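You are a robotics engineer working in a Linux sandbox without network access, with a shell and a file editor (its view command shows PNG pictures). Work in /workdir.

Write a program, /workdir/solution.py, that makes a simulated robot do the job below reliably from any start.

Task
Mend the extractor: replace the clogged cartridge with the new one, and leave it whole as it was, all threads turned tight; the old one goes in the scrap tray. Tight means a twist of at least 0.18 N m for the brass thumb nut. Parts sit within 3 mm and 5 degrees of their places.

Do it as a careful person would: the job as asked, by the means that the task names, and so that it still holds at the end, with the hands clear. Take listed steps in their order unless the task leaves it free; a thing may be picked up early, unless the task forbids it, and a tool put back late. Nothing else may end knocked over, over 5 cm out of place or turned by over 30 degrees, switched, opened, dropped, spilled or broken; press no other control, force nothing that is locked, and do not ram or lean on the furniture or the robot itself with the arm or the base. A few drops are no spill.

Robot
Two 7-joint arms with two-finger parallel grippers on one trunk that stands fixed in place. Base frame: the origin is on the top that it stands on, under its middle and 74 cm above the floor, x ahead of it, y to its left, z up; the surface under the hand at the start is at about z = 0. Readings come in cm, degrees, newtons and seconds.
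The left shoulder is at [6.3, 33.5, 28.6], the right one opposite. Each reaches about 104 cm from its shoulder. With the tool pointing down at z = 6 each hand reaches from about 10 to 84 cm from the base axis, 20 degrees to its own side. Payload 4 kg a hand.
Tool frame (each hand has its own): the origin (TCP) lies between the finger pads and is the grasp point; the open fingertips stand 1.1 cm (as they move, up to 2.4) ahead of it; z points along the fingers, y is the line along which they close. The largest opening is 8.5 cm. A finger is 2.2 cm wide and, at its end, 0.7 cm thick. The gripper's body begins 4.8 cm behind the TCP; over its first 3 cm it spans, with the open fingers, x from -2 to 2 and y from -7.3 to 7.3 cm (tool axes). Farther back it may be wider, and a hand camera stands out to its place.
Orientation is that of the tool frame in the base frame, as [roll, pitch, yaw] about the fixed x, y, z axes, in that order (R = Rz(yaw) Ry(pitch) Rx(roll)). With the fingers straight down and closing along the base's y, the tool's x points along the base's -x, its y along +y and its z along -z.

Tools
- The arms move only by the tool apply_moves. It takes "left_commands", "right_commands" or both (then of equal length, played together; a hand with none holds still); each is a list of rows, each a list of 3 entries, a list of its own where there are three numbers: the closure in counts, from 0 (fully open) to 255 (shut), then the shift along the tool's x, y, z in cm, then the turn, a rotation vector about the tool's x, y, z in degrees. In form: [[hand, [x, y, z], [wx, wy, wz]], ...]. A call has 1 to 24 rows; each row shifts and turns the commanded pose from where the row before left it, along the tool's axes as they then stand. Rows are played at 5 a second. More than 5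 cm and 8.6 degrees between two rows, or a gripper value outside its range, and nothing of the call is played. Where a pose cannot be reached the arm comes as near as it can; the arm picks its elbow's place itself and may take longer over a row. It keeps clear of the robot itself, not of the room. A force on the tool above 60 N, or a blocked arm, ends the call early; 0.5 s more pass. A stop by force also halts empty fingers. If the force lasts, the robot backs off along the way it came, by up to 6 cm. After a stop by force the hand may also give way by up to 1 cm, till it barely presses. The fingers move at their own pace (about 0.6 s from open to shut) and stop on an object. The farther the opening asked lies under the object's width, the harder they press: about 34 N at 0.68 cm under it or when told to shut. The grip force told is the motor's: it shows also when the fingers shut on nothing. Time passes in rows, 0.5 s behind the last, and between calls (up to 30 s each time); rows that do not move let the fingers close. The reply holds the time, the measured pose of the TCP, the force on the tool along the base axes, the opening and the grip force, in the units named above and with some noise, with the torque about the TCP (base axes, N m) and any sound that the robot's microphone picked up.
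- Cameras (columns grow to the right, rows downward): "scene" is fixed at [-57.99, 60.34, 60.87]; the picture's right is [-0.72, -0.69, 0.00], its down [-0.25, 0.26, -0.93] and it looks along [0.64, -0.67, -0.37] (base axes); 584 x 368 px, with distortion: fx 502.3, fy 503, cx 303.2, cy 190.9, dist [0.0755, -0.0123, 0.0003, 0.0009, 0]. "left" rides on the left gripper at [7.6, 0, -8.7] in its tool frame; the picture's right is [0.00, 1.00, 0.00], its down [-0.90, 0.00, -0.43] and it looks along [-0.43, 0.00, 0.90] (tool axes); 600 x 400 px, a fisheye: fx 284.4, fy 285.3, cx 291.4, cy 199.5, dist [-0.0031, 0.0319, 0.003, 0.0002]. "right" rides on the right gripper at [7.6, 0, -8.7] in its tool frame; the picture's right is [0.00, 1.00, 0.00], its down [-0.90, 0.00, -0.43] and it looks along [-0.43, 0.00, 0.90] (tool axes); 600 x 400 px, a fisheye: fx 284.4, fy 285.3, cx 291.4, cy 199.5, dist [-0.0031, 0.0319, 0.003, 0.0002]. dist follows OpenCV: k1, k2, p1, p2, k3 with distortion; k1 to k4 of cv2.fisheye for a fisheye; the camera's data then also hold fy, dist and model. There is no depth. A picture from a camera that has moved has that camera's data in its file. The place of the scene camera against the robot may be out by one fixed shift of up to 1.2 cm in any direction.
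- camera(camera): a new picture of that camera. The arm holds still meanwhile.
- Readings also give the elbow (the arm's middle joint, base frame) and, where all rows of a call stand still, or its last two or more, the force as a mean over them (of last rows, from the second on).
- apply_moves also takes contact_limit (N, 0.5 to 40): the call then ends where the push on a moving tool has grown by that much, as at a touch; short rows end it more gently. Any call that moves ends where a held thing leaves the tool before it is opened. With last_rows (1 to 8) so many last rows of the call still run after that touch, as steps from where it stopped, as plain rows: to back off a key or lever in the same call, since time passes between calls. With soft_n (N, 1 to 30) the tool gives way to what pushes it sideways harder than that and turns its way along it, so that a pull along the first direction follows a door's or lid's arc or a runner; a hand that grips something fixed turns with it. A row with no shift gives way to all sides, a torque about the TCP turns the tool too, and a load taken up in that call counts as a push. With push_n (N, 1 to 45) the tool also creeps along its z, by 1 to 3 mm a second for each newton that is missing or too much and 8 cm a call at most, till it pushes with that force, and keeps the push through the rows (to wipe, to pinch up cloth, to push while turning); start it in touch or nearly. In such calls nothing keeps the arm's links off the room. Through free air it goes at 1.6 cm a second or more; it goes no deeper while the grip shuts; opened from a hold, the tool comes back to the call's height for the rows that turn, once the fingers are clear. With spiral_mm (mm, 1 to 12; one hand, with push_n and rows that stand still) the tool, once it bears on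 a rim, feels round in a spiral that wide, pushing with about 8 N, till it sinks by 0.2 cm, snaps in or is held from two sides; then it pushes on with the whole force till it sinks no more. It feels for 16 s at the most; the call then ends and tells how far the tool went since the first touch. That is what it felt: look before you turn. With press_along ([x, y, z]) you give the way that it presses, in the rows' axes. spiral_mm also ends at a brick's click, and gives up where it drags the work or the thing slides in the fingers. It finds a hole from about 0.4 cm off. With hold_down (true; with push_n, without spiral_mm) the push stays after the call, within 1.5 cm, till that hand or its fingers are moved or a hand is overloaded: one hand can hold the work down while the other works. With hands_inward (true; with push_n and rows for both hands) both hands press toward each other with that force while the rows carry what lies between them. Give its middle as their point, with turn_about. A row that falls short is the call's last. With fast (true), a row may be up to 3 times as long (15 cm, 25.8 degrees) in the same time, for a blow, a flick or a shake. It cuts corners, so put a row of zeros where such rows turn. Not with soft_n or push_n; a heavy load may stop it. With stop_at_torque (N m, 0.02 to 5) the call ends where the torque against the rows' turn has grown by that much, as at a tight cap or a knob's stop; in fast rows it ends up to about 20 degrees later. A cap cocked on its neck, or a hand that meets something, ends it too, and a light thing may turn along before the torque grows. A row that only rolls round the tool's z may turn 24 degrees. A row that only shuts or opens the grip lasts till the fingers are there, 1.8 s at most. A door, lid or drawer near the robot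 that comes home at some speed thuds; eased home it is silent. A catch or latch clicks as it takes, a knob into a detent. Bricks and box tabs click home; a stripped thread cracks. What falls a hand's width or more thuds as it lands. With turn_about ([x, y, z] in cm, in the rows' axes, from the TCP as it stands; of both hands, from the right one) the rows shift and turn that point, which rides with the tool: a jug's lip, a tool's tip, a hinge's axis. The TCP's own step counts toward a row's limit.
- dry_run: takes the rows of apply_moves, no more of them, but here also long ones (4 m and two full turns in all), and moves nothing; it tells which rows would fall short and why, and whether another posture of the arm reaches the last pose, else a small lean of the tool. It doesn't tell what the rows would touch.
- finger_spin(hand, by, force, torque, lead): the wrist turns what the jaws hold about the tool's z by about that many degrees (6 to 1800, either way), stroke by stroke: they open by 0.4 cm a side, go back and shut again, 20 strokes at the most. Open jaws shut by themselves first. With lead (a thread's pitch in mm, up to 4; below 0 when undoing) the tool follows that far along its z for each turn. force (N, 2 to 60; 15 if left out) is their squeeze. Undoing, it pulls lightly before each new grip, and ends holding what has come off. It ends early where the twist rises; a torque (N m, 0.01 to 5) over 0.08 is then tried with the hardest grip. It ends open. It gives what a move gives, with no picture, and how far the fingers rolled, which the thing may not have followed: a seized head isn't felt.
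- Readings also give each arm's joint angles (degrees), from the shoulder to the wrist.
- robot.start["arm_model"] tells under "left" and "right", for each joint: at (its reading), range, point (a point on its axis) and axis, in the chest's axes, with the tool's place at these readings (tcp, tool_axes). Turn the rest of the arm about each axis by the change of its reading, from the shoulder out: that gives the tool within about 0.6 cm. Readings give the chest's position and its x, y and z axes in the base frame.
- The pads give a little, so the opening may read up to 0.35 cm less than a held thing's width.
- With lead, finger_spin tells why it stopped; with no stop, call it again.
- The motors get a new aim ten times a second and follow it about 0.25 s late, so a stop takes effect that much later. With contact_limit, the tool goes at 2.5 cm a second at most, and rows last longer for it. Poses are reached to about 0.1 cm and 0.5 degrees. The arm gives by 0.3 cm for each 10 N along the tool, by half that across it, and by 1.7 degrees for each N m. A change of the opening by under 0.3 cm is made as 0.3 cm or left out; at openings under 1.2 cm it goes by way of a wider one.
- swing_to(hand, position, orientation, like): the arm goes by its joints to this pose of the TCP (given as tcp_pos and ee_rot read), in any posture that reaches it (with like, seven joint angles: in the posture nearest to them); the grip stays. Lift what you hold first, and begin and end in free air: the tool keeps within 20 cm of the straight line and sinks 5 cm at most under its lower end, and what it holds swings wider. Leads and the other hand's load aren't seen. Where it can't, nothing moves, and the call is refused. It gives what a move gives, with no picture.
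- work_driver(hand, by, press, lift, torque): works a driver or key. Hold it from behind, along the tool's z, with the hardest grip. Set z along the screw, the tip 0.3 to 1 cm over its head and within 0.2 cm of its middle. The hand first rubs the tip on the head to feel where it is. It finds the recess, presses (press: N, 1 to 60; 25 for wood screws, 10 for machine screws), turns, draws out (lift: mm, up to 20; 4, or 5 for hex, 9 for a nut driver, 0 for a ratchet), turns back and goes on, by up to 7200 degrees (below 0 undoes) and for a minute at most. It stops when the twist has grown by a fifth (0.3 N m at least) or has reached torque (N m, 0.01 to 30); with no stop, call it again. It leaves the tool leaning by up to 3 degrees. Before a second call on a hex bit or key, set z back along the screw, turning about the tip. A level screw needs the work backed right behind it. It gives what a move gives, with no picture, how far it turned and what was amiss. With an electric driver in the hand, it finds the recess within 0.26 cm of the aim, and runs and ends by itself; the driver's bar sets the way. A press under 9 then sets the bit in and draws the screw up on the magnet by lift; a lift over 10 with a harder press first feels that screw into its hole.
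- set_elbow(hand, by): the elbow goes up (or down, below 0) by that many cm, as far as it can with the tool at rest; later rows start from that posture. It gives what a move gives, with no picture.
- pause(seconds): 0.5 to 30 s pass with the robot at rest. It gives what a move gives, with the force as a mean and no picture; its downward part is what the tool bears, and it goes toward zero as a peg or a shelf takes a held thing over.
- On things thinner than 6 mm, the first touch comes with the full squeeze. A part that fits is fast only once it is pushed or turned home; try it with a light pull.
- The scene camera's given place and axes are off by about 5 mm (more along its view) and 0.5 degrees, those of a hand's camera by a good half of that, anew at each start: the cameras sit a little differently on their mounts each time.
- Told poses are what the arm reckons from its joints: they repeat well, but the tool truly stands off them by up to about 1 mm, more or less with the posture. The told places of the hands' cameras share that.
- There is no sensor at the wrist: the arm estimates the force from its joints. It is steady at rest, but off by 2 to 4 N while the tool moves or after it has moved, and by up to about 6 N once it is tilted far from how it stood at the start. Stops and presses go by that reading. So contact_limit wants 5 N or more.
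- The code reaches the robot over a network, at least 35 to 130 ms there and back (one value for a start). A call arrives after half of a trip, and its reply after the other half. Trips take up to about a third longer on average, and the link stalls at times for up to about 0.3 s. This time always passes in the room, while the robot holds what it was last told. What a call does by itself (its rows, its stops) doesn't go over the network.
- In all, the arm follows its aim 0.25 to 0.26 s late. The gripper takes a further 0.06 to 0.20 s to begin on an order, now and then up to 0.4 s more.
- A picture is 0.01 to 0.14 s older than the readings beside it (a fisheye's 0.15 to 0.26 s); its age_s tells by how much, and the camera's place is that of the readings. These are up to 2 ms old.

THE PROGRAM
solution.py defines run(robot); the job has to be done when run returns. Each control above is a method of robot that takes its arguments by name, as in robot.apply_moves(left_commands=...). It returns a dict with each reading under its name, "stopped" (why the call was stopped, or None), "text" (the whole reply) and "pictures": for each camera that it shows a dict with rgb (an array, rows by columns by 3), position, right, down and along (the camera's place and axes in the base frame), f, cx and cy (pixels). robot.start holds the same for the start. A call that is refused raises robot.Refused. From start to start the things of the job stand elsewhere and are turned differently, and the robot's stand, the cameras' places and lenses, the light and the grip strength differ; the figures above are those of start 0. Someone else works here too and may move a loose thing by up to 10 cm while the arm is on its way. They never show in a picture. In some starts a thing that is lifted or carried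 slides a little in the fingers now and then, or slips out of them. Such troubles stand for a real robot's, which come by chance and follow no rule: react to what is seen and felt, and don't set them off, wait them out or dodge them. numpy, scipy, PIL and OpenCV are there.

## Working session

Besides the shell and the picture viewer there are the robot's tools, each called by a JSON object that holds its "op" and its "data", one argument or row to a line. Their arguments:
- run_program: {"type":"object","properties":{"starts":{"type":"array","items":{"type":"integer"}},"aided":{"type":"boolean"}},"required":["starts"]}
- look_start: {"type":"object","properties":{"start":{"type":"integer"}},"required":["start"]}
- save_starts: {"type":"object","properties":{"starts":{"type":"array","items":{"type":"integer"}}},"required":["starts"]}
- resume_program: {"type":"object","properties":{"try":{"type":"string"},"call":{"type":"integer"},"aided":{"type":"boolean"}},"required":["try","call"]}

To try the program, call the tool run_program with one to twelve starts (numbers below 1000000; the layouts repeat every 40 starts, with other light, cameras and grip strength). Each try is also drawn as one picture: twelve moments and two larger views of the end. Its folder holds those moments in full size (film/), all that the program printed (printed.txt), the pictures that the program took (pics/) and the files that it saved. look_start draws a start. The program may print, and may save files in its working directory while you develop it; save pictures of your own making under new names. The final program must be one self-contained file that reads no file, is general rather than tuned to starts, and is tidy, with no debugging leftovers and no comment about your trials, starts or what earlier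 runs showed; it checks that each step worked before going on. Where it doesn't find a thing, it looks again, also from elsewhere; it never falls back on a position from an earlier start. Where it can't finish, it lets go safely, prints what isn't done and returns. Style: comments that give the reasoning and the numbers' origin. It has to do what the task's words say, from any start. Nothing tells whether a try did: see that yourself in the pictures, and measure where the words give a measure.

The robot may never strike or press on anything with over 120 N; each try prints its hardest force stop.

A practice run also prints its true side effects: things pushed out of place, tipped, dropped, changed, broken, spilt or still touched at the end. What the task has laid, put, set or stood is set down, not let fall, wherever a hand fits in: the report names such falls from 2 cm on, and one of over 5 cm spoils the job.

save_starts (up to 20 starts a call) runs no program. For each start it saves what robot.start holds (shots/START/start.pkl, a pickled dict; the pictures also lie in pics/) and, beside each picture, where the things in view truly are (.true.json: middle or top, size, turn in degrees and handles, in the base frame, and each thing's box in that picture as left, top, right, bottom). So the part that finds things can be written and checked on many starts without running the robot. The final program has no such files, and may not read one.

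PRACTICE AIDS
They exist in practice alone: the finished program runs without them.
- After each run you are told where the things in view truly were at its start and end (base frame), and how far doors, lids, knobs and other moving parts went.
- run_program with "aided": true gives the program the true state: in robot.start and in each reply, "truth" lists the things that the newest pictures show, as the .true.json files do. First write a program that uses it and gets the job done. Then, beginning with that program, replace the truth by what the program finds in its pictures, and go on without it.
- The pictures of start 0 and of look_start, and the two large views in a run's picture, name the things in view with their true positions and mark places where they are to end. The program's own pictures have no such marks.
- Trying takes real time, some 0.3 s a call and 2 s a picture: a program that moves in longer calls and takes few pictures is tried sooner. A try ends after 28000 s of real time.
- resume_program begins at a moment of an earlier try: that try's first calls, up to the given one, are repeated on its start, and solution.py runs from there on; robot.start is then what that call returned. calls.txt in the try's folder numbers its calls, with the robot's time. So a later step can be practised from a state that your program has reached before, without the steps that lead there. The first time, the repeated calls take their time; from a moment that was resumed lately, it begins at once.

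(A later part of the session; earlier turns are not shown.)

View /tmp/o.png

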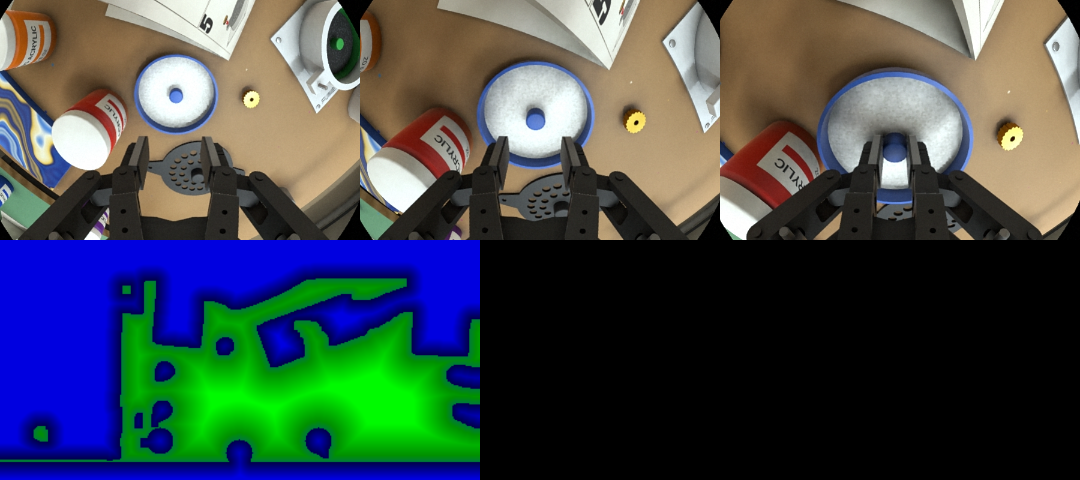

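```bash
cd /workdir && wc -l dev/src/* dev/hooks.py && cat dev/src/a_geometry.py dev/src/d_hand.py
```

```text
   97 dev/src/a_geometry.py
  141 dev/src/b_shapes.py
  310 dev/src/c_vision.py
  243 dev/src/d_hand.py
   67 dev/src/e_table.py
  744 dev/src/f_job.py
   73 dev/hooks.py
 1675 total
"""Replace the clogged cartridge of the fume extractor.

The job: undo the two thumb nuts, lift off the grille and the prefilter, put the old
cartridge in the scrap tray, put the new one in, and build everything up again.

Things are found in the hands' pictures: a colour template gives the rough pose and a
fit of the outline the exact one. Every part is looked at before it is gripped, while it
is held and after it has been set down, and what went amiss is done again from there.

Units are cm, degrees, newtons and N m. A pose is a 4 x 4 matrix. A part's frame has its
origin in the middle of its foot and z up its axis. A hand's frame is the tool frame
turned over, so that z is up when the fingers point down; its x points to the camera.
"""
import itertools

import cv2
import numpy as np
from scipy import ndimage, optimize
from scipy.spatial.transform import Rotation


class Mishap(Exception):
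    """A step went wrong in a way that a fresh look and another go may put right."""


class GiveUp(Exception):
    """The job can't be finished."""


# ---------------------------------------------------------------------------- geometry

def wrap(angle):
    return (angle + 180) % 360 - 180


def ramp(x, zero, one):
    """A soft threshold: 0 at `zero`, 1 at `one`."""
    return np.clip((x - zero) / (one - zero), 0, 1)


def pose(place=(0, 0, 0), yaw=0.0, lean=0.0, side=0.0):
    """One pose, or a stack of them if the arguments are stacks."""
    turn = np.stack(np.broadcast_arrays(yaw, lean, side), axis=-1)
    matrix = np.zeros(np.broadcast_shapes(np.shape(place), turn.shape)[:-1] + (4, 4))
    matrix[..., :3, :3] = Rotation.from_euler('ZYX', turn, degrees=True).as_matrix()
    matrix[..., :3, 3] = place
    matrix[..., 3, 3] = 1
    return matrix


def angles(matrix):
    """The yaw, lean and side of pose()."""
    return Rotation.from_matrix(matrix[..., :3, :3]).as_euler('ZYX', degrees=True).T


def tilt(matrix):
    return np.degrees(np.arccos(np.clip(matrix[2, 2], -1, 1)))


def lifted(matrix, height):
    return pose((0, 0, height)) @ matrix


def apart(a, b):
    """The distance between two poses as seen from above."""
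    return np.linalg.norm(a[:2, 3] - b[:2, 3])


def placed(matrices, points):
    """Points of a frame in the base frame, for one pose or a stack of poses."""
    return points @ np.swapaxes(matrices[..., :3, :3], -1, -2) + matrices[..., None, :3, 3]


def nudges(steps):
    """The poses for one or many steps of three shifts and a rotation vector."""
    matrices = pose(steps[..., :3])
    matrices[..., :3, :3] = Rotation.from_rotvec(steps[..., 3:], degrees=True).as_matrix()
    return matrices


def step_between(before, after):
    """The reverse of nudges(): the step that leads from one pose to the other."""
    change = np.linalg.inv(before) @ after
    return np.r_[change[:3, 3], Rotation.from_matrix(change[:3, :3]).as_rotvec(degrees=True)]


def ring(radius, z, count=12, x=0.0, y=0.0):
    turn = (np.arange(count) + 0.5) * 2 * np.pi / count
    return np.c_[x + radius * np.cos(turn), y + radius * np.sin(turn), np.full(count, z)]


def mirrored(*points):
    """The points with their mirror images in x and in y."""
    return np.unique([(i * x, j * y, z) for x, y, z in points
                      for i in (1, -1) for j in (1, -1)], axis=0).astype(float)


# ------------------------------------------------------------------------------- hands

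UPPER_ARM, FOREARM, WRIST_TO_TCP = 42.1, 31.4, 30.95    # from the arm's model
# The elbow's range keeps the wrist 24.3 to 73.5 from the shoulder; 1 is left as a margin.
NEAREST_WRIST, FARTHEST_WRIST = 25.6, 72.4
HOLD_AHEAD = 1.8        # things are held this far past the TCP, 0.6 short of the fingertips
TRANSIT_HEIGHT = 35.0   # well over the tallest thing on the table, the leaflet (26.5)

# Closures in counts; the opening is 8.5 * (1 - closure / 255).
READY = 130             # 4.2: wide of a knob, yet the fingers fit into a dish
OFF_NUT = 150           # 3.5: just clear of a nut
FIRMLY = 195            # 2.0: 20 to 30 N on a nut, which slips round at about 0.4 N m
SHUT = 255

# Points on the underside of a half-open hand: fingertips, knuckles, body, wrist and camera.
HAND_HULL = np.vstack([
    mirrored((1.1, 2.4, -2.3), (1.1, 1.2, -2.3), (1.3, 3.6, 0.5), (1.6, 5.0, 2.8),
             (2.0, 6.6, 4.8), (2.0, 3.3, 4.8), (2.0, 0, 4.8)),
    *(ring(4.6, z) for z in (10.0, 17.0, 24.0, 31.0)),
    [(x, y, 6.5) for x in (4.5, 7.0, 9.6) for y in (-2, 0, 2)]])


class Hand:
    """One arm with its gripper and camera."""

    def __init__(self, robot, name):
        self.robot, self.name = robot, name
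        self.readings = robot.start
        self.outward = 1 if name == 'left' else -1
        first_joint = robot.start['arm_model'][name]['point'][0]
        self.shoulder = np.add(robot.start['chest position'], (first_joint[0], first_joint[1], 0))
        # The robot keeps the hand this far from the axes of its mast and its arms' columns.
        self.posts = [((0, 0), 4.5), (self.shoulder[:2], 6.2), (self.shoulder[:2] * (1, -1), 6.2)]
        self.failures = []          # (pose, weight) where something went wrong
        self.closure = 0
        self.aim = self.frame       # where the last path was meant to end
        self.mount = np.eye(4)      # the camera's true pose in its told one
        self.calibrated = False
        self.load = None            # the part in the fingers
        self.grasp = np.eye(4)      # and its pose in the hand's frame

    def reading(self, name):
        return self.readings[f'{self.name}_{name}']

    @property
    def opening(self):
        return self.reading('gripper_width')

    @property
    def frame(self):
        roll, pitch, yaw = self.reading('ee_rot')
        return pose(self.reading('tcp_pos'), yaw, pitch, roll - 180)

    def call(self, tool, **arguments):
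        """Use one of the robot's tools; returns why it stopped, if it did."""
        try:
            self.readings = getattr(self.robot, tool)(**arguments)
        except self.robot.Refused as refusal:
            raise Mishap(f'a call was refused: {refusal}') from None
        stopped = self.readings['stopped']
        part = self.load
        if part and (self.opening < part.shape.width - 0.7 or 'left the tool' in (stopped or '')):
            part.pose, part.sure = self.frame @ self.grasp, False
            self.load = None
            raise Mishap(f'the {part.name} slipped out of the fingers')
        return stopped

    def play(self, rows, **options):
        """Play rows of (shift, turn) in the hand's frame, until one is stopped."""
        to_tool = np.array([1, -1, -1])
        commands = [[self.closure, (to_tool * row[:3]).tolist(), (to_tool * row[3:]).tolist()]
                    for row in np.asarray(rows, float)]
        for batch in np.array_split(np.arange(len(commands)), np.ceil(len(commands) / 24)):
            stopped = self.call('apply_moves', **{f'{self.name}_commands': [commands[k] for k in batch]},
                                **options)
            if stopped:
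                return stopped
        return None

    def grip(self, closure):
        self.closure = closure
        self.play(np.zeros((1, 6)))

    def release(self):
        self.load = None
        self.grip(READY)

    def look(self):
        # A picture is up to 0.26 s old and the arm lags as much, so let it come to rest.
        self.play(np.zeros((1, 6)))
        return View(self.robot.camera(camera=self.name)['pictures'][self.name], self)

    # Reach

    def bearing(self, place):
        """The direction from the shoulder. At this yaw the last joint is mid-range."""
        return np.degrees(np.arctan2(place[..., 1] - self.shoulder[1], place[..., 0] - self.shoulder[0]))

    def span(self, frames):
        """From the shoulder to the wrist."""
        return frames[..., :3, 3] + WRIST_TO_TCP * frames[..., :3, 2] - self.shoulder

    def elbow(self, frames):
        """From the shoulder to the elbow, when that is as high as it can be."""
        span = self.span(frames)
        length = np.linalg.norm(span, axis=-1)
        cosine = (UPPER_ARM ** 2 + length ** 2 - FOREARM ** 2) / (2 * UPPER_ARM * length)
        slope = np.arcsin(span[..., 2] / length) + np.arccos(np.clip(cosine, -1, 1))
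        heading = np.arctan2(span[..., 1], span[..., 0])
        return UPPER_ARM * np.stack([np.cos(heading) * np.cos(slope), np.sin(heading) * np.cos(slope),
                                     np.sin(slope)], axis=-1)

    def leeway(self, hull):
        """How much nearer a hull could come to the robot's own upright parts."""
        return np.min([np.linalg.norm(hull[..., :2] - place, axis=-1).min(-1) - radius
                       for place, radius in self.posts], axis=0)

    def strain(self, frames):
        """How awkward a pose, or each of a stack, is: 0 if easy, infinite if out of reach."""
        span = self.span(frames)
        length = np.linalg.norm(span, axis=-1)
        beyond = np.maximum(NEAREST_WRIST - length, length - FARTHEST_WRIST)
        # The wrist's bend toward the shoulder. It ends at 117, and past 0 the wrist flips over.
        forearm, fingers = (span - self.elbow(frames)) / FOREARM, -frames[..., :3, 2]
        across = np.cross((0, 0, 1), span)
        inward = np.cross(across, forearm) / np.linalg.norm(across, axis=-1, keepdims=True)
        bend = np.degrees(np.arctan2((fingers * inward).sum(-1), (fingers * forearm).sum(-1)))
        yaw, lean, side = angles(frames)
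        twist = abs(wrap(yaw - self.bearing(frames[..., :3, 3])))
        leeway = self.leeway(placed(frames, HAND_HULL))
        strain = (4 * np.maximum(beyond + 1.2, 0) + 0.5 * np.hypot(lean, side) + (twist / 60) ** 2
                  + 0.7 * np.maximum(10 - bend, 0) + 4 * np.maximum(2.5 - leeway, 0))
        for where, weight in self.failures:
            distance = np.linalg.norm(placed(frames, HAND_HULL[-3:]) - placed(where, HAND_HULL[-3:]), axis=-1)
            strain = strain + weight * np.exp(-(distance.max(-1) / 5) ** 2)
        possible = (beyond < 0) & (twist < 125) & (bend > 4) & (bend < 114) & (leeway > 0)
        return strain + np.where(possible, 0, np.inf)

    def within_reach(self, point):
        """The path point, shifted toward or away from the shoulder as far as it has to be."""
        span = self.span(pose(point[:3], *point[3:]))
        radius = np.hypot(*span[:2])
        limits = [np.sqrt(max(limit ** 2 - span[2] ** 2, 0)) for limit in (NEAREST_WRIST, FARTHEST_WRIST)]
        return point + np.r_[span[:2] * (np.clip(radius, *limits) / radius - 1), 0, 0, 0, 0]

    def raise_elbow(self):
        """Turning the hand makes the elbow wander sideways and down, toward things."""
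        if self.reading('elbow')[2] < self.shoulder[2] + self.elbow(self.frame)[2] - 2.5:
            self.call('set_elbow', hand=self.name, by=30)

    # Motion. A path is an array of points (x, y, z, yaw, lean, side).

    def course(self, target, spacing=np.inf, bulge=0.0, here=None):
        """A path from here to the target, bowed sideways by `bulge`. The yaw is counted
        from the bearing, so the last joint never has to pass the end of its range."""
        here = self.frame if here is None else here
        start, end = np.r_[here[:3, 3], angles(here)], np.r_[target[:3, 3], angles(target)]
        last_joint = -self.outward * self.reading('joint angles')[6]
        start[3] = last_joint + wrap(start[3] - self.bearing(start) - last_joint)
        end[3] = wrap(end[3] - self.bearing(end))
        way = end - start
        share = np.linspace(0, 1, 2 + int((np.hypot(*way[:2]) + abs(bulge)) / spacing))
        path = start + np.outer(share, way)
        path[:, :2] += np.outer(4 * share * (1 - share) * bulge, (-way[1], way[0])) / max(np.hypot(*way[:2]), 1)
        path[:, 3] += np.unwrap(self.bearing(path), period=360)
        return path

    def trace(self, path, step, **options):
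        """Go along a path by rows of at most `step` and 8 degrees; returns why it stopped."""
        rows = []
        for start, end in zip(path, path[1:]):
            way = end - start
            count = 1 + int(max(np.linalg.norm(way[:3]) / step, np.abs(way[3:]).sum() / 8.3))
            frames = [pose(point[:3], *point[3:]) for point in np.linspace(start, end, count + 1)]
            rows += [step_between(before, after) for before, after in zip(frames, frames[1:])]
        stopped = self.play(rows, **options)
        self.aim = self.frame if stopped else frames[-1]
        return stopped

    def follow(self, path, step, **options):
        """As trace(), but an arm that is held up unexpectedly goes back the way it came."""
        stopped = self.trace(path, step, **options)
        # A pose that isn't reached is no stop to the robot, so compare.
        miss = np.linalg.inv(self.frame) @ self.aim
        if (options or not stopped) and np.linalg.norm(miss[:3, 3]) < 1.2 and np.abs(angles(miss)).max() < 6:
            return stopped
        self.failures.append((pose(path[-1][:3], *path[-1][3:]), 30))
        here = self.course(self.frame)[0]
        here[3] = path[0][3] + wrap(here[3] - path[0][3])
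        passed = np.linalg.norm((path - here)[:, :3], axis=1).argmin()
        self.trace(np.vstack([here, path[:max(passed, 1)][::-1]]), 1.5)
        raise Mishap(f'the {self.name} arm was held up: {stopped or "it fell short of a pose"}')

    def move(self, target, step=2.0, **options):
        return self.follow(self.course(target), step, **options)

    def shift(self, height, step=2.0, **options):
        """Go straight up or down."""
        return self.move(lifted(self.frame, height), step, **options)

    def rise_to(self, height, step=2.0):
        if height > self.frame[2, 3] + 0.3:
            self.shift(height - self.frame[2, 3], step)

    def settle(self, target, tolerance=0.035):
        """Go to the target exactly. The joints stick by up to 0.1, which the readings show."""
        marks = mirrored((0, STUD_X / 2, -3.0))
        for attempt in range(6):
            self.move(target if not attempt else self.frame @ nudges(0.6 * step_between(self.frame, target)))
            if np.abs(placed(self.frame, marks) - placed(target, marks))[:, :2].max() < tolerance:
                break

    def lower(self, depth, step=0.15):
        """Go down until something is touched; returns the depth that is left.

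        The force is only estimated and off by up to 4 N in motion, hence the limit of 7 N.
        Short rows keep the overshoot of the 0.25 s lag near 0.1.
        """
        goal = self.frame[2, 3] - depth
        self.shift(-depth, step, contact_limit=7)
        return self.frame[2, 3] - goal

    def is_held_fast(self):
        """Pull lightly, with the 10 N that bend the arm by 0.35, and see if the hand rises."""
        before = self.frame
        up = np.r_[before[2, :3] * 0.35, 0, 0, 0]
        self.play([up, np.zeros(6)])
        fast = self.frame[2, 3] - before[2, 3] < 0.18
        if fast:
            self.play([-up])
        return fast

    def press(self, depth):
        """Push on for a moment; the arm gives by 0.3 for each 10 N."""
        down = np.r_[self.frame[2, :3] * -depth, 0, 0, 0]
        self.play([down, np.zeros(6), np.zeros(6), -down])

    def feel_for_hole(self):
        """Spiral under a light push until the held part drops in."""
        self.play(np.zeros((5, 6)), push_n=8, spiral_mm=4,
                  press_along=(self.frame[2, :3] * (-1, 1, 1)).tolist())
```

```bash
cd /workdir && cat dev/src/f_job.py | head -420
```

```text
# --------------------------------------------------------------------------------- job

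ASIDE, IN_TRAY, IN_PLACE = 'on the table', 'in the scrap tray', 'in its place'
CARRY_HEIGHT = 3.8      # just over the tray and the loose parts, so that a slip is a short fall
LOOK_HEIGHT = 14.0      # from here a dish shows whole above the fingertips
STROKE = 45             # a nut is turned from this far on one side of the bearing to the other
TIGHT = 0.25            # the twist to be measured: the 0.18 asked for and the readings' scatter
REST_RADIUS = 26.0      # from the shoulder to an idle hand; its camera stands out 10 more
# The hand's greatest leans. Beyond the first its camera would touch the table; the second
# is a right angle from there.
LEAN_OUT, LEAN_BACK = 38, -52


def hand_frame(point, yaw, lean, back=HOLD_AHEAD):
    """The hand's pose that aims at a point from `back` away."""
    return pose(point, yaw, lean) @ pose((0, 0, back))


def hold_point(shape, where):
    return placed(where, np.array([[0, 0, shape.hold]]))[0]


def holding(shape, where, yaw, lean):
    """The hand's pose on a part. The fingertips are 2.2 wide, so a corner of them dips when
    the hand leans; it takes hold so much higher that this corner stays 0.2 off the floor."""
    point = hold_point(shape, where)
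    floor = placed(where, shape.hull)[:, 2].min() if shape is NUT else point[2] - 0.95
    dip = 0.6 * np.cos(np.radians(lean)) + 1.1 * abs(np.sin(np.radians(lean)))
    point[2] = max(point[2], floor + 0.2 + dip)
    return hand_frame(point, yaw, lean)


def restings(shape, grasp):
    """The ways to lay a load down, as (the hand's lean, the load's angle from upright).

    A nut that was found on its rim or its head is turned over by right angles. Let go
    within 20 degrees of one of these attitudes, it settles into it.
    """
    axis = np.degrees(np.arctan2(grasp[0, 2], grasp[2, 2]))
    return [(np.clip(angle - axis, LEAN_BACK, LEAN_OUT), abs(angle))
            for angle in (range(-180, 181, 90) if shape is NUT else [0])
            if shape is not NUT or LEAN_BACK - 20 < angle - axis < LEAN_OUT + 20]


class Job:
    def __init__(self, robot):
        self.hands = [Hand(robot, 'left'), Hand(robot, 'right')]
        self.hand = None        # the one at work; the other keeps out of its way
        self.table = None
        self.blocked = []       # (shape, pose) where a part found no table to rest on
        self.extractor = Thing('extractor', OPEN_EXTRACTOR)
        self.tray = Thing('scrap tray', TRAY)
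        self.new = Thing('new cartridge', NEW_CARTRIDGE, pose((0, 0, PLATE_TOP)))
        self.old = Thing('old cartridge', OLD_CARTRIDGE, pose((0, 0, PLATE_TOP)))
        self.prefilter = Thing('prefilter', PREFILTER, pose((0, 0, 3.4)))
        self.grille = Thing('grille', GRILLE, pose((0, 0, HOUSING_TOP)))
        self.nuts = [Thing(name, NUT, pose((x, 0, 6.2)))
                     for name, x in (('first nut', STUD_X), ('second nut', -STUD_X))]
        self.loose = [self.tray, self.new, self.old, self.prefilter, self.grille] + self.nuts

    def steps(self):
        """The whole job, as (what is done, how)."""
        def bring(part, goal):
            return f'put the {part.name} {goal}', lambda: self.bring(part, goal)

        return ([('find the things', self.survey)]
                + [bring(part, ASIDE) for part in self.nuts + [self.grille, self.prefilter]]
                + [bring(self.old, IN_TRAY)]
                + [bring(part, IN_PLACE) for part in [self.new, self.prefilter, self.grille] + self.nuts])

    # What stands where

    def seat(self, part):
        return self.extractor.pose @ part.seat

    def things(self, but=None):
        """(shape, pose) of all that stands on the table."""
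        return [(thing.shape, thing.pose) for thing in [self.extractor] + self.loose
                if thing is not but and thing is not self.hand.load]

    def is_mounted(self, part):
        """Whether the part is in the housing or on its stud, if not yet all the way down."""
        seat = self.seat(part)
        return part.sure and apart(part.pose, seat) < 0.5 and -0.4 < part.pose[2, 3] - seat[2, 3] < 1.0

    def goal_pose(self, part, goal):
        return lifted(self.tray.pose, TRAY_FLOOR) if goal == IN_TRAY else self.seat(part)

    def has_arrived(self, part, goal):
        if goal == IN_PLACE and part.shape is NUT:
            return part.tight
        if goal == ASIDE:
            return part.sure and part.pose[2, 3] < 0.3 and tilt(part.pose) < 4
        offset = np.linalg.inv(self.goal_pose(part, goal)) @ part.pose
        if tilt(offset) > 4 or abs(offset[2, 3]) > 0.3:
            return False
        if goal == IN_TRAY:
            return np.abs(offset[:2, 3]).max() < 2.5    # the room that a dish has in the tray
        turned = part.shape.period and abs(wrap(2 * angles(offset)[0])) / 2
        return np.hypot(*offset[:2, 3]) < 0.3 and turned < 2

    # Getting about

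    def survey(self):
        """Look over the table from high up, and from more places while something is missing."""
        for hand in self.hands:
            hand.rise_to(TRANSIT_HEIGHT - 2)
        # The hand that stands farther in goes to its own side first and so makes room.
        views = []
        for hand in sorted(self.hands, key=lambda hand: hand.outward * hand.frame[1, 3]):
            self.rest(hand)
            views.append(hand.look())
        wanted = {self.extractor: WHOLE_EXTRACTOR, self.new: NEW_CARTRIDGE, self.tray: TRAY}
        for places in ([(28, 10, 0), (46, 14, -20)], [(34, 44, -30), (22, 2, -40)], [(56, 30, 0), (40, 0, 60)]):
            for hand in self.hands:
                for x, y, yaw in places:
                    hand.move(pose((x, y * hand.outward, TRANSIT_HEIGHT), yaw * hand.outward), 4)
                    views.append(hand.look())
                self.rest(hand)
            for thing, shape in wanted.items():
                where, score = sweep(shape, views, (0, -85), (70, 85))[0]
                thing.pose = where if score > 0.5 else None
            missing = [thing.name for thing in wanted if thing.pose is None]
            if not missing:
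                break
        else:
            raise GiveUp('not found: ' + ', '.join(missing))
        for part in [self.old, self.prefilter, self.grille] + self.nuts:
            part.pose = self.seat(part)
        self.table = Table(views, [(thing.shape, thing.pose) for thing in wanted], self.hands)

    def rest(self, hand, swing=0):
        """Take a hand up and to its own side, `swing` degrees out from straight ahead."""
        path = hand.course(lifted(hand.frame, max(0, TRANSIT_HEIGHT - 2 - hand.frame[2, 3])))
        hand.follow(np.array([hand.within_reach(point) for point in path]), 4)
        ahead = hand_frame(hand.shoulder * (1, 1, 0), swing * hand.outward, 0, TRANSIT_HEIGHT)
        hand.follow(hand.course(ahead @ pose((REST_RADIUS, 0, 0)), 4), 4.5)
        hand.raise_elbow()

    def make_room(self, target):
        """Have the idle arm rest where the working hand and its wrist can come to the target."""
        idle = next(hand for hand in self.hands if hand is not self.hand)
        ways = placed(target, np.array([(0, 0, 0), (0, 0, WRIST_TO_TCP)]))[:, :2] - idle.shoulder[:2]
        # Two hands with their cameras need 24 between them, if the shoulder leaves as much.
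        needed = np.minimum(24, np.linalg.norm(ways, axis=1) - 2)

        def has_room(tip):
            nearest = np.outer(np.clip(ways @ tip / (tip @ tip), 0, 1), tip)
            return (np.linalg.norm(ways - nearest, axis=1) > needed).all()

        if idle.frame[2, 3] > TRANSIT_HEIGHT - 1 and has_room(idle.frame[:2, 3] - idle.shoulder[:2]):
            return
        # There is a wall 10 beyond one end of the table.
        wall = (self.table.cells[self.table.bare][:, 1] * idle.outward).max() + 5
        swings = [swing for swing in range(0, 91, 15)
                  if not swing or abs(idle.shoulder[1]) + (REST_RADIUS + 10) * np.sin(np.radians(swing)) < wall]
        roomy = [swing for swing in swings if has_room(REST_RADIUS * pose(yaw=swing * idle.outward)[:2, 0])]
        swing = (roomy or swings[-1:])[0]
        if idle.frame[2, 3] < TRANSIT_HEIGHT - 1 or abs(idle.bearing(idle.frame[:3, 3]) - swing * idle.outward) > 3:
            self.rest(idle, swing)

    def travel(self, target):
        """Take the working hand and its load to the target, low but clear of all things."""
        hand = self.hand
        self.make_room(target)
        ground = np.maximum(self.table.heights(self.things(), 1.5), self.table.tall)
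        hull, step = HAND_HULL, 3.5
        if hand.load:
            hull, step = np.vstack([hull, placed(hand.grasp, hand.load.shape.hull)]), 1.8
        ground = np.maximum(ground + 0.9, CARRY_HEIGHT)
        routes = []
        for bulge in (0, 5, -5, 10, -10, 16, -16):
            path = np.array([hand.within_reach(point) for point in hand.course(target, step * 0.8, bulge)])
            points = np.array([placed(pose(point[:3] * (1, 1, 0), *point[3:]), hull) for point in path])
            needed = (self.table.at(ground, points) - points[..., 2]).max(1)
            needed = ndimage.maximum_filter1d(needed, 3)
            needed[[0, -1]] = np.maximum(needed[[0, -1]], path[[0, -1], 2])
            # Climb before an obstacle and sink after it, by at most 1 in 1.
            along = np.r_[0, np.cumsum(np.linalg.norm(np.diff(path[:, :2], axis=0), axis=1))]
            heights = (needed - abs(along - along[:, None])).max(1)
            cruise = heights if hand.load else np.maximum(heights, path[:, 2])
            cramped = np.maximum(12 - self.table.at(self.table.clearance, path), 0)
            grazing = np.maximum(2.5 - hand.leeway(points), 0)
            routes.append((along[-1] + 3 * heights.max() + 3 * cramped.max() + 20 * grazing.max(),
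                           len(routes), np.c_[path[:, :2], cruise, path[:, 3:]]))
        path = np.array([hand.within_reach(point) for point in min(routes)[2]])
        hand.rise_to(path[0, 2], step)
        path[0] = hand.course(target)[0]
        hand.follow(path, step * 1.3)
        hand.raise_elbow()
        hand.move(target, 1.5)

    def vantage(self, hand, point, twist=0, height=LOOK_HEIGHT):
        """The easiest pose from which the hand looks at a point, as (strain, pose)."""
        frames = [hand_frame(point, hand.bearing(point) + twist, lean, height) for lean in range(-30, 37, 3)]
        frames = [lifted(frame, max(0, (self.table.at(self.table.tall, points) + 1 - points[:, 2]).max()))
                  for frame, points in zip(frames, placed(np.array(frames), HAND_HULL))]
        return min(((hand.strain(frame), frame) for frame in frames), key=lambda option: option[0])

    def look_at(self, point, twist=0, height=LOOK_HEIGHT):
        strain, frame = self.vantage(self.hand, point, twist, height)
        if np.isinf(strain):
            raise Mishap(f'the {self.hand.name} hand finds no place to look from')
        self.travel(frame)
        return self.hand.look()

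    def look_around(self, point, height=LOOK_HEIGHT, twists=(-45, 45)):
        """Views of a point from several sides, by whichever hand has it easier."""
        def strains(hand):
            return np.array([self.vantage(hand, point, twist, height)[0] for twist in twists])

        hand = min(self.hands, key=lambda hand: np.minimum(strains(hand), 50).mean() + 5 * (hand is not self.hand))
        possible = [twist for twist, strain in zip(twists, strains(hand)) if strain < 50]
        if possible:
            self.work_with(hand)
        return [self.look_at(point, twist, height) for twist in possible]

    def work_with(self, hand):
        """Make this the working hand. The first time, it learns how its camera really sits,
        from the extractor's outlines seen from several sides and heights."""
        self.hand = hand
        if hand.closure != READY:
            hand.grip(READY)
        middle = self.extractor.pose[:3, 3] + (0, 0, HOUSING_TOP)
        if hand.calibrated or self.vantage(hand, middle)[0] > 15:
            return
        toward = pose(yaw=hand.bearing(middle))[:3, :3]
        stations = [(middle + toward @ offset, twist, height) for offset, twist, height in (
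            ((0, 0, 0), 0, 20), ((0, 3, 0), 55, 12), ((-3, 0, 0), 0, 10), ((0, -3, 0), -55, 12))]
        views = [self.look_at(*station) for station in stations if self.vantage(hand, *station)[0] < 20]
        shape = WHOLE_EXTRACTOR if self.is_mounted(self.grille) else OPEN_EXTRACTOR
        where, share = fit(shape, views, self.extractor.pose, (1, 1, 0, 0, 0, 3),
                           things=self.hiding(), wide=True, calibrate=True)
        if share < 0.5:
            raise Mishap("the extractor's outlines don't fit the pictures")
        hand.calibrated = True
        self.move_extractor(where)

    # Seeing

    def hiding(self, but=None):
        """(shape, pose) of all that can stand in the way of a view."""
        things = [(HOUSING, self.extractor.pose)] + self.things(but)[1:]
        hand = self.hand
        return things + ([(hand.load.shape, hand.frame @ hand.grasp)] if hand.load not in (None, but) else [])

    def move_extractor(self, where):
        change = where @ np.linalg.inv(self.extractor.pose)
        for part in self.loose[1:]:
            if self.is_mounted(part):
                part.pose = change @ part.pose
        self.extractor.pose = where

    def sight_extractor(self, view):
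        """The arm's reckoning is off by up to 0.1, differently in each posture, so take
        the extractor's place afresh from the posture in which it is to be worked on."""
        shape = WHOLE_EXTRACTOR if self.is_mounted(self.grille) else OPEN_EXTRACTOR
        where, share = fit(shape, [view], self.extractor.pose, (0.2, 0.2, 0, 0, 0, 0.4), things=self.hiding())
        if share > 0.5:
            self.move_extractor(where)

    def confirm(self, part, view):
        """If the part still lies as it was believed to, take its exact pose from the view."""
        turn = 4 if part.shape.period else 0
        where, share = track(part.shape, [view], part.pose, (0.5, 0.5, 0, 0, 0, turn), things=self.hiding(part))
        colours = match(part.shape, [view], where[None])[0]
        if share < (0.6 if colours > 0.3 else 0.85) or apart(where, part.pose) > 1.5:
            return False
        part.pose = where
        return True

    def search(self, part, views, middle, radius):
        """Find the part round a place, at any height and tilt; returns the likely poses, best first."""
        if not views:
            return []
        rivals = [nut.pose for nut in self.nuts if part.shape is NUT and nut is not part]
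        starts = [(score, where) for z in (0, 1.5, 3, 4.5, 6, 7.4)
                  for where, score in sweep(part.shape, views, middle[:2] - radius, middle[:2] + radius, z, 3)
                  if self.table.at(self.table.clearance, where[:3, 3]) > 0
                  and all(apart(where, rival) > 1.8 for rival in rivals)]
        size, slant = (0.3, 3) if part.shape is NUT else (1.0, 15)
        spread = np.array([size, size, size, slant, slant, 8 if part.shape.period else 0])
        finds = [climb(part.shape, views, climb(part.shape, views, where, spread)[0], spread / 3)
                 for _, where in sorted(starts, key=lambda start: -start[0])[:8]]
        poses = []
        for where, score in sorted(finds, key=lambda find: -find[1]):
            if score > 0.4 and all(apart(where, better) > 5 for better in poses):
                poses.append(where)
        return poses

    def locate(self, part):
        """Look at the part. If it isn't where it was, search ever more widely."""
        if part.sure:
            view = self.look_at(part.pose[:3, 3] + (0, 0, 2))
            if apart(part.pose, self.extractor.pose) < 12:
                self.sight_extractor(view)
            if self.confirm(part, view):
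                return
        print(f'searching for the {part.name}')
        last = np.r_[part.pose[:2, 3], 3]
        farther = [place for place in last + np.vstack([ring(22, 0, 6), ring(48, 0, 8)])
                   if self.table.at(self.table.clearance, place) > 0]
        for place, height, radius in [(last, LOOK_HEIGHT, 14)] + [(place, 26, 28) for place in [last] + farther]:
            views = self.look_around(place, height)
            for where in self.search(part, views, place, radius):
                if height > LOOK_HEIGHT or np.linalg.norm(where[:2, 3] - place[:2]) > 7:
                    views = self.look_around(where[:3, 3] + (0, 0, 2))
                    where = next(iter(self.search(part, views, where[:3, 3], 6)), None)
                if where is not None:
                    part.pose = where
                    return self.examine_nut(part) if part.shape is NUT else self.refine(part, views)
        raise GiveUp(f'the {part.name} is not to be found')

    def refine(self, part, views):
        """Fit a part that may lie any way; one that lies level on the table is put exactly so."""
        turn = 4 if part.shape.period else 0
        things = self.hiding(part)
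        part.pose, _ = fit(part.shape, views, part.pose, (0.6, 0.6, 0.6, 8, 8, turn), things=things, wide=True)
        if tilt(part.pose) < 2 and part.pose[2, 3] < 0.2:
            level = pose(part.pose[:3, 3] * (1, 1, 0), angles(part.pose)[0])
            part.pose, _ = fit(part.shape, views, level, (0.5, 0.5, 0, 0, 0, turn), things=things)
        part.sure = True

    def examine_nut(self, nut):
        """See how a fallen nut lies. It stays in doubt unless it is on its stud or upright on the table."""
        head = hold_point(NUT, nut.pose)
        views = self.look_around(head, 9, (-60, 0, 60))
        views = [view for view in views if not view.hidden(head[None], self.hiding(nut))[0]] or views
        if not views:
            raise GiveUp(f'the {nut.name} is out of reach')
        on_table = head[2] < 2.5 and not self.table.at(self.table.heights(self.things(but=nut), 0), head)
        nut.pose = fit_nut(views, head, on_table)
        head, seat = hold_point(NUT, nut.pose), self.seat(nut)
        if np.linalg.norm(head[:2] - seat[:2, 3]) < 0.4 and head[2] > STUD_TOP - 0.6:
            nut.pose = pose(np.r_[seat[:2, 3], np.clip(head[2] - NUT.hold, seat[2, 3], THREAD_TOP)])
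            nut.sure = True
        else:
            nut.sure = on_table and tilt(nut.pose) < 1

    def inspect_load(self):
        """See how the part sits in the fingers, for it may have slid; returns the view.
        The pads leave it free to shift between them and to swivel about their axis."""
        hand, part = self.hand, self.hand.load
        view = hand.look()
        if not part.sure:
            return view
        pivot = hand.frame @ pose((0, 0, -HOLD_AHEAD))
        turn = 3 if part.shape.period else 0
        # A nut is too small to show how far off it is or how it leans.
        spread = (0.25, 0.15, 0, 0, 0, 0) if part.shape is NUT else (0.4, 0.15, 0.4, 0.5, 6, turn)
        found, share = track(part.shape, [view], hand.frame @ hand.grasp, spread, pivot)
        if share < 0.4:
            raise Mishap(f'the {part.name} sits askew in the fingers')
        hand.grasp = np.linalg.inv(hand.frame) @ found
        return view

    # Choosing hands and poses

    def delivery(self, hand, shape, grasp, target):
        """The easiest pose of the hand that has its load at the target, as (strain, pose)."""
        plain = target @ np.linalg.inv(grasp)
        facing = hand.bearing(target[:3, 3]) - angles(plain)[0]
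        turns = np.arange(0, 360, shape.period) if shape.period else [facing]
        frames = [target @ pose(yaw=turn) @ np.linalg.inv(grasp) for turn in turns]
        limit = LEAN_OUT + 2 if shape is NUT else 20    # more would foul the housing's rim
        return min(((max(hand.strain(frame), hand.strain(lifted(frame, 5))) if tilt(frame) < limit else np.inf, frame)
                    for frame in frames), key=lambda option: option[0])

    def turning(self, hand, nut):
        """The lean at which the hand best turns a nut on its stud, as (strain, lean)."""
        seat = self.seat(nut)
        yaws = hand.bearing(seat[:3, 3]) + np.array([-STROKE, 0, STROKE])
        return min((hand.strain(np.array([holding(NUT, seat, yaw, lean) for yaw in yaws])).max(), lean)
                   for lean in range(-18, LEAN_OUT + 1, 2))

    def grasp_frame(self, part, turn, lean):
        """The hand's pose on the part; `turn` is its yaw against the part's own direction."""
        axis = part.pose[:3, 2]
        if 6 < tilt(part.pose) < 174:   # the pads must stand parallel to its axis
            yaw = np.degrees(np.arctan2(axis[1], axis[0]))
        else:
            yaw = angles(part.pose)[0] + 90 if part.shape.period else 0
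        return holding(part.shape, part.pose, yaw + turn, lean)

    def choose_grasp(self, part, goal):
        """The best (hand, turn, lean). Leaning the hand about the line of its pads brings
        the wrist into reach and keeps the grip square; it has to suit both ends of the way."""
        nut, mounted = part.shape is NUT, self.is_mounted(part)
        inside = not nut and apart(part.pose, self.extractor.pose) < 3
        others = [] if inside or mounted else self.things(but=part)
        ground = np.maximum(self.table.heights(others, 0), self.table.tall - 4)
        slanting = 6 < tilt(part.pose) < 174
        options = []
        for hand in self.hands:
            bearing = hand.bearing(part.pose[:3, 3])
            turns = (0, 180) if slanting or part.shape.period else bearing + np.arange(-90, 91, 30)
            leans = range(-36, LEAN_OUT + 1, 2) if nut or slanting else range(-18, 19, 2)
            turning = self.turning(hand, part)[0] if nut and (mounted or goal == IN_PLACE) else 0
            for turn, lean in itertools.product(turns, leans):
                frame = self.grasp_frame(part, turn, lean)
                grasp = np.linalg.inv(frame) @ part.pose
                cost = max(hand.strain(frame), hand.strain(lifted(frame, 5))) + (turning if mounted else 0)
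                if np.isinf(cost):
                    continue
                points = placed(frame, HAND_HULL)
                cost += 30 * max(0, (self.table.at(ground, points) - points[:, 2]).max())
                if nut:
                    cost += 0.5 * min(angle for _, angle in restings(NUT, grasp))
                elif slanting:      # it is best taken along its own axis
                    cost += tilt(grasp)
                if goal != ASIDE and part.sure:     # if this hand can't get there, the other takes over
                    cost += min(self.delivery(hand, part.shape, grasp, self.goal_pose(part, goal))[0] + turning, 90)
                options.append((cost + 1.5 * (hand is not self.hand), len(options), hand, turn, lean))
        if not options:
            raise GiveUp(f'the {part.name} is out of reach')
        return min(options)[2:]

    def parking(self, part, goal, hand, grasp, reserved=()):
        """The hand's pose that lays the part on a bare spot close by, from where it can go on to its goal."""
        table = self.table
```

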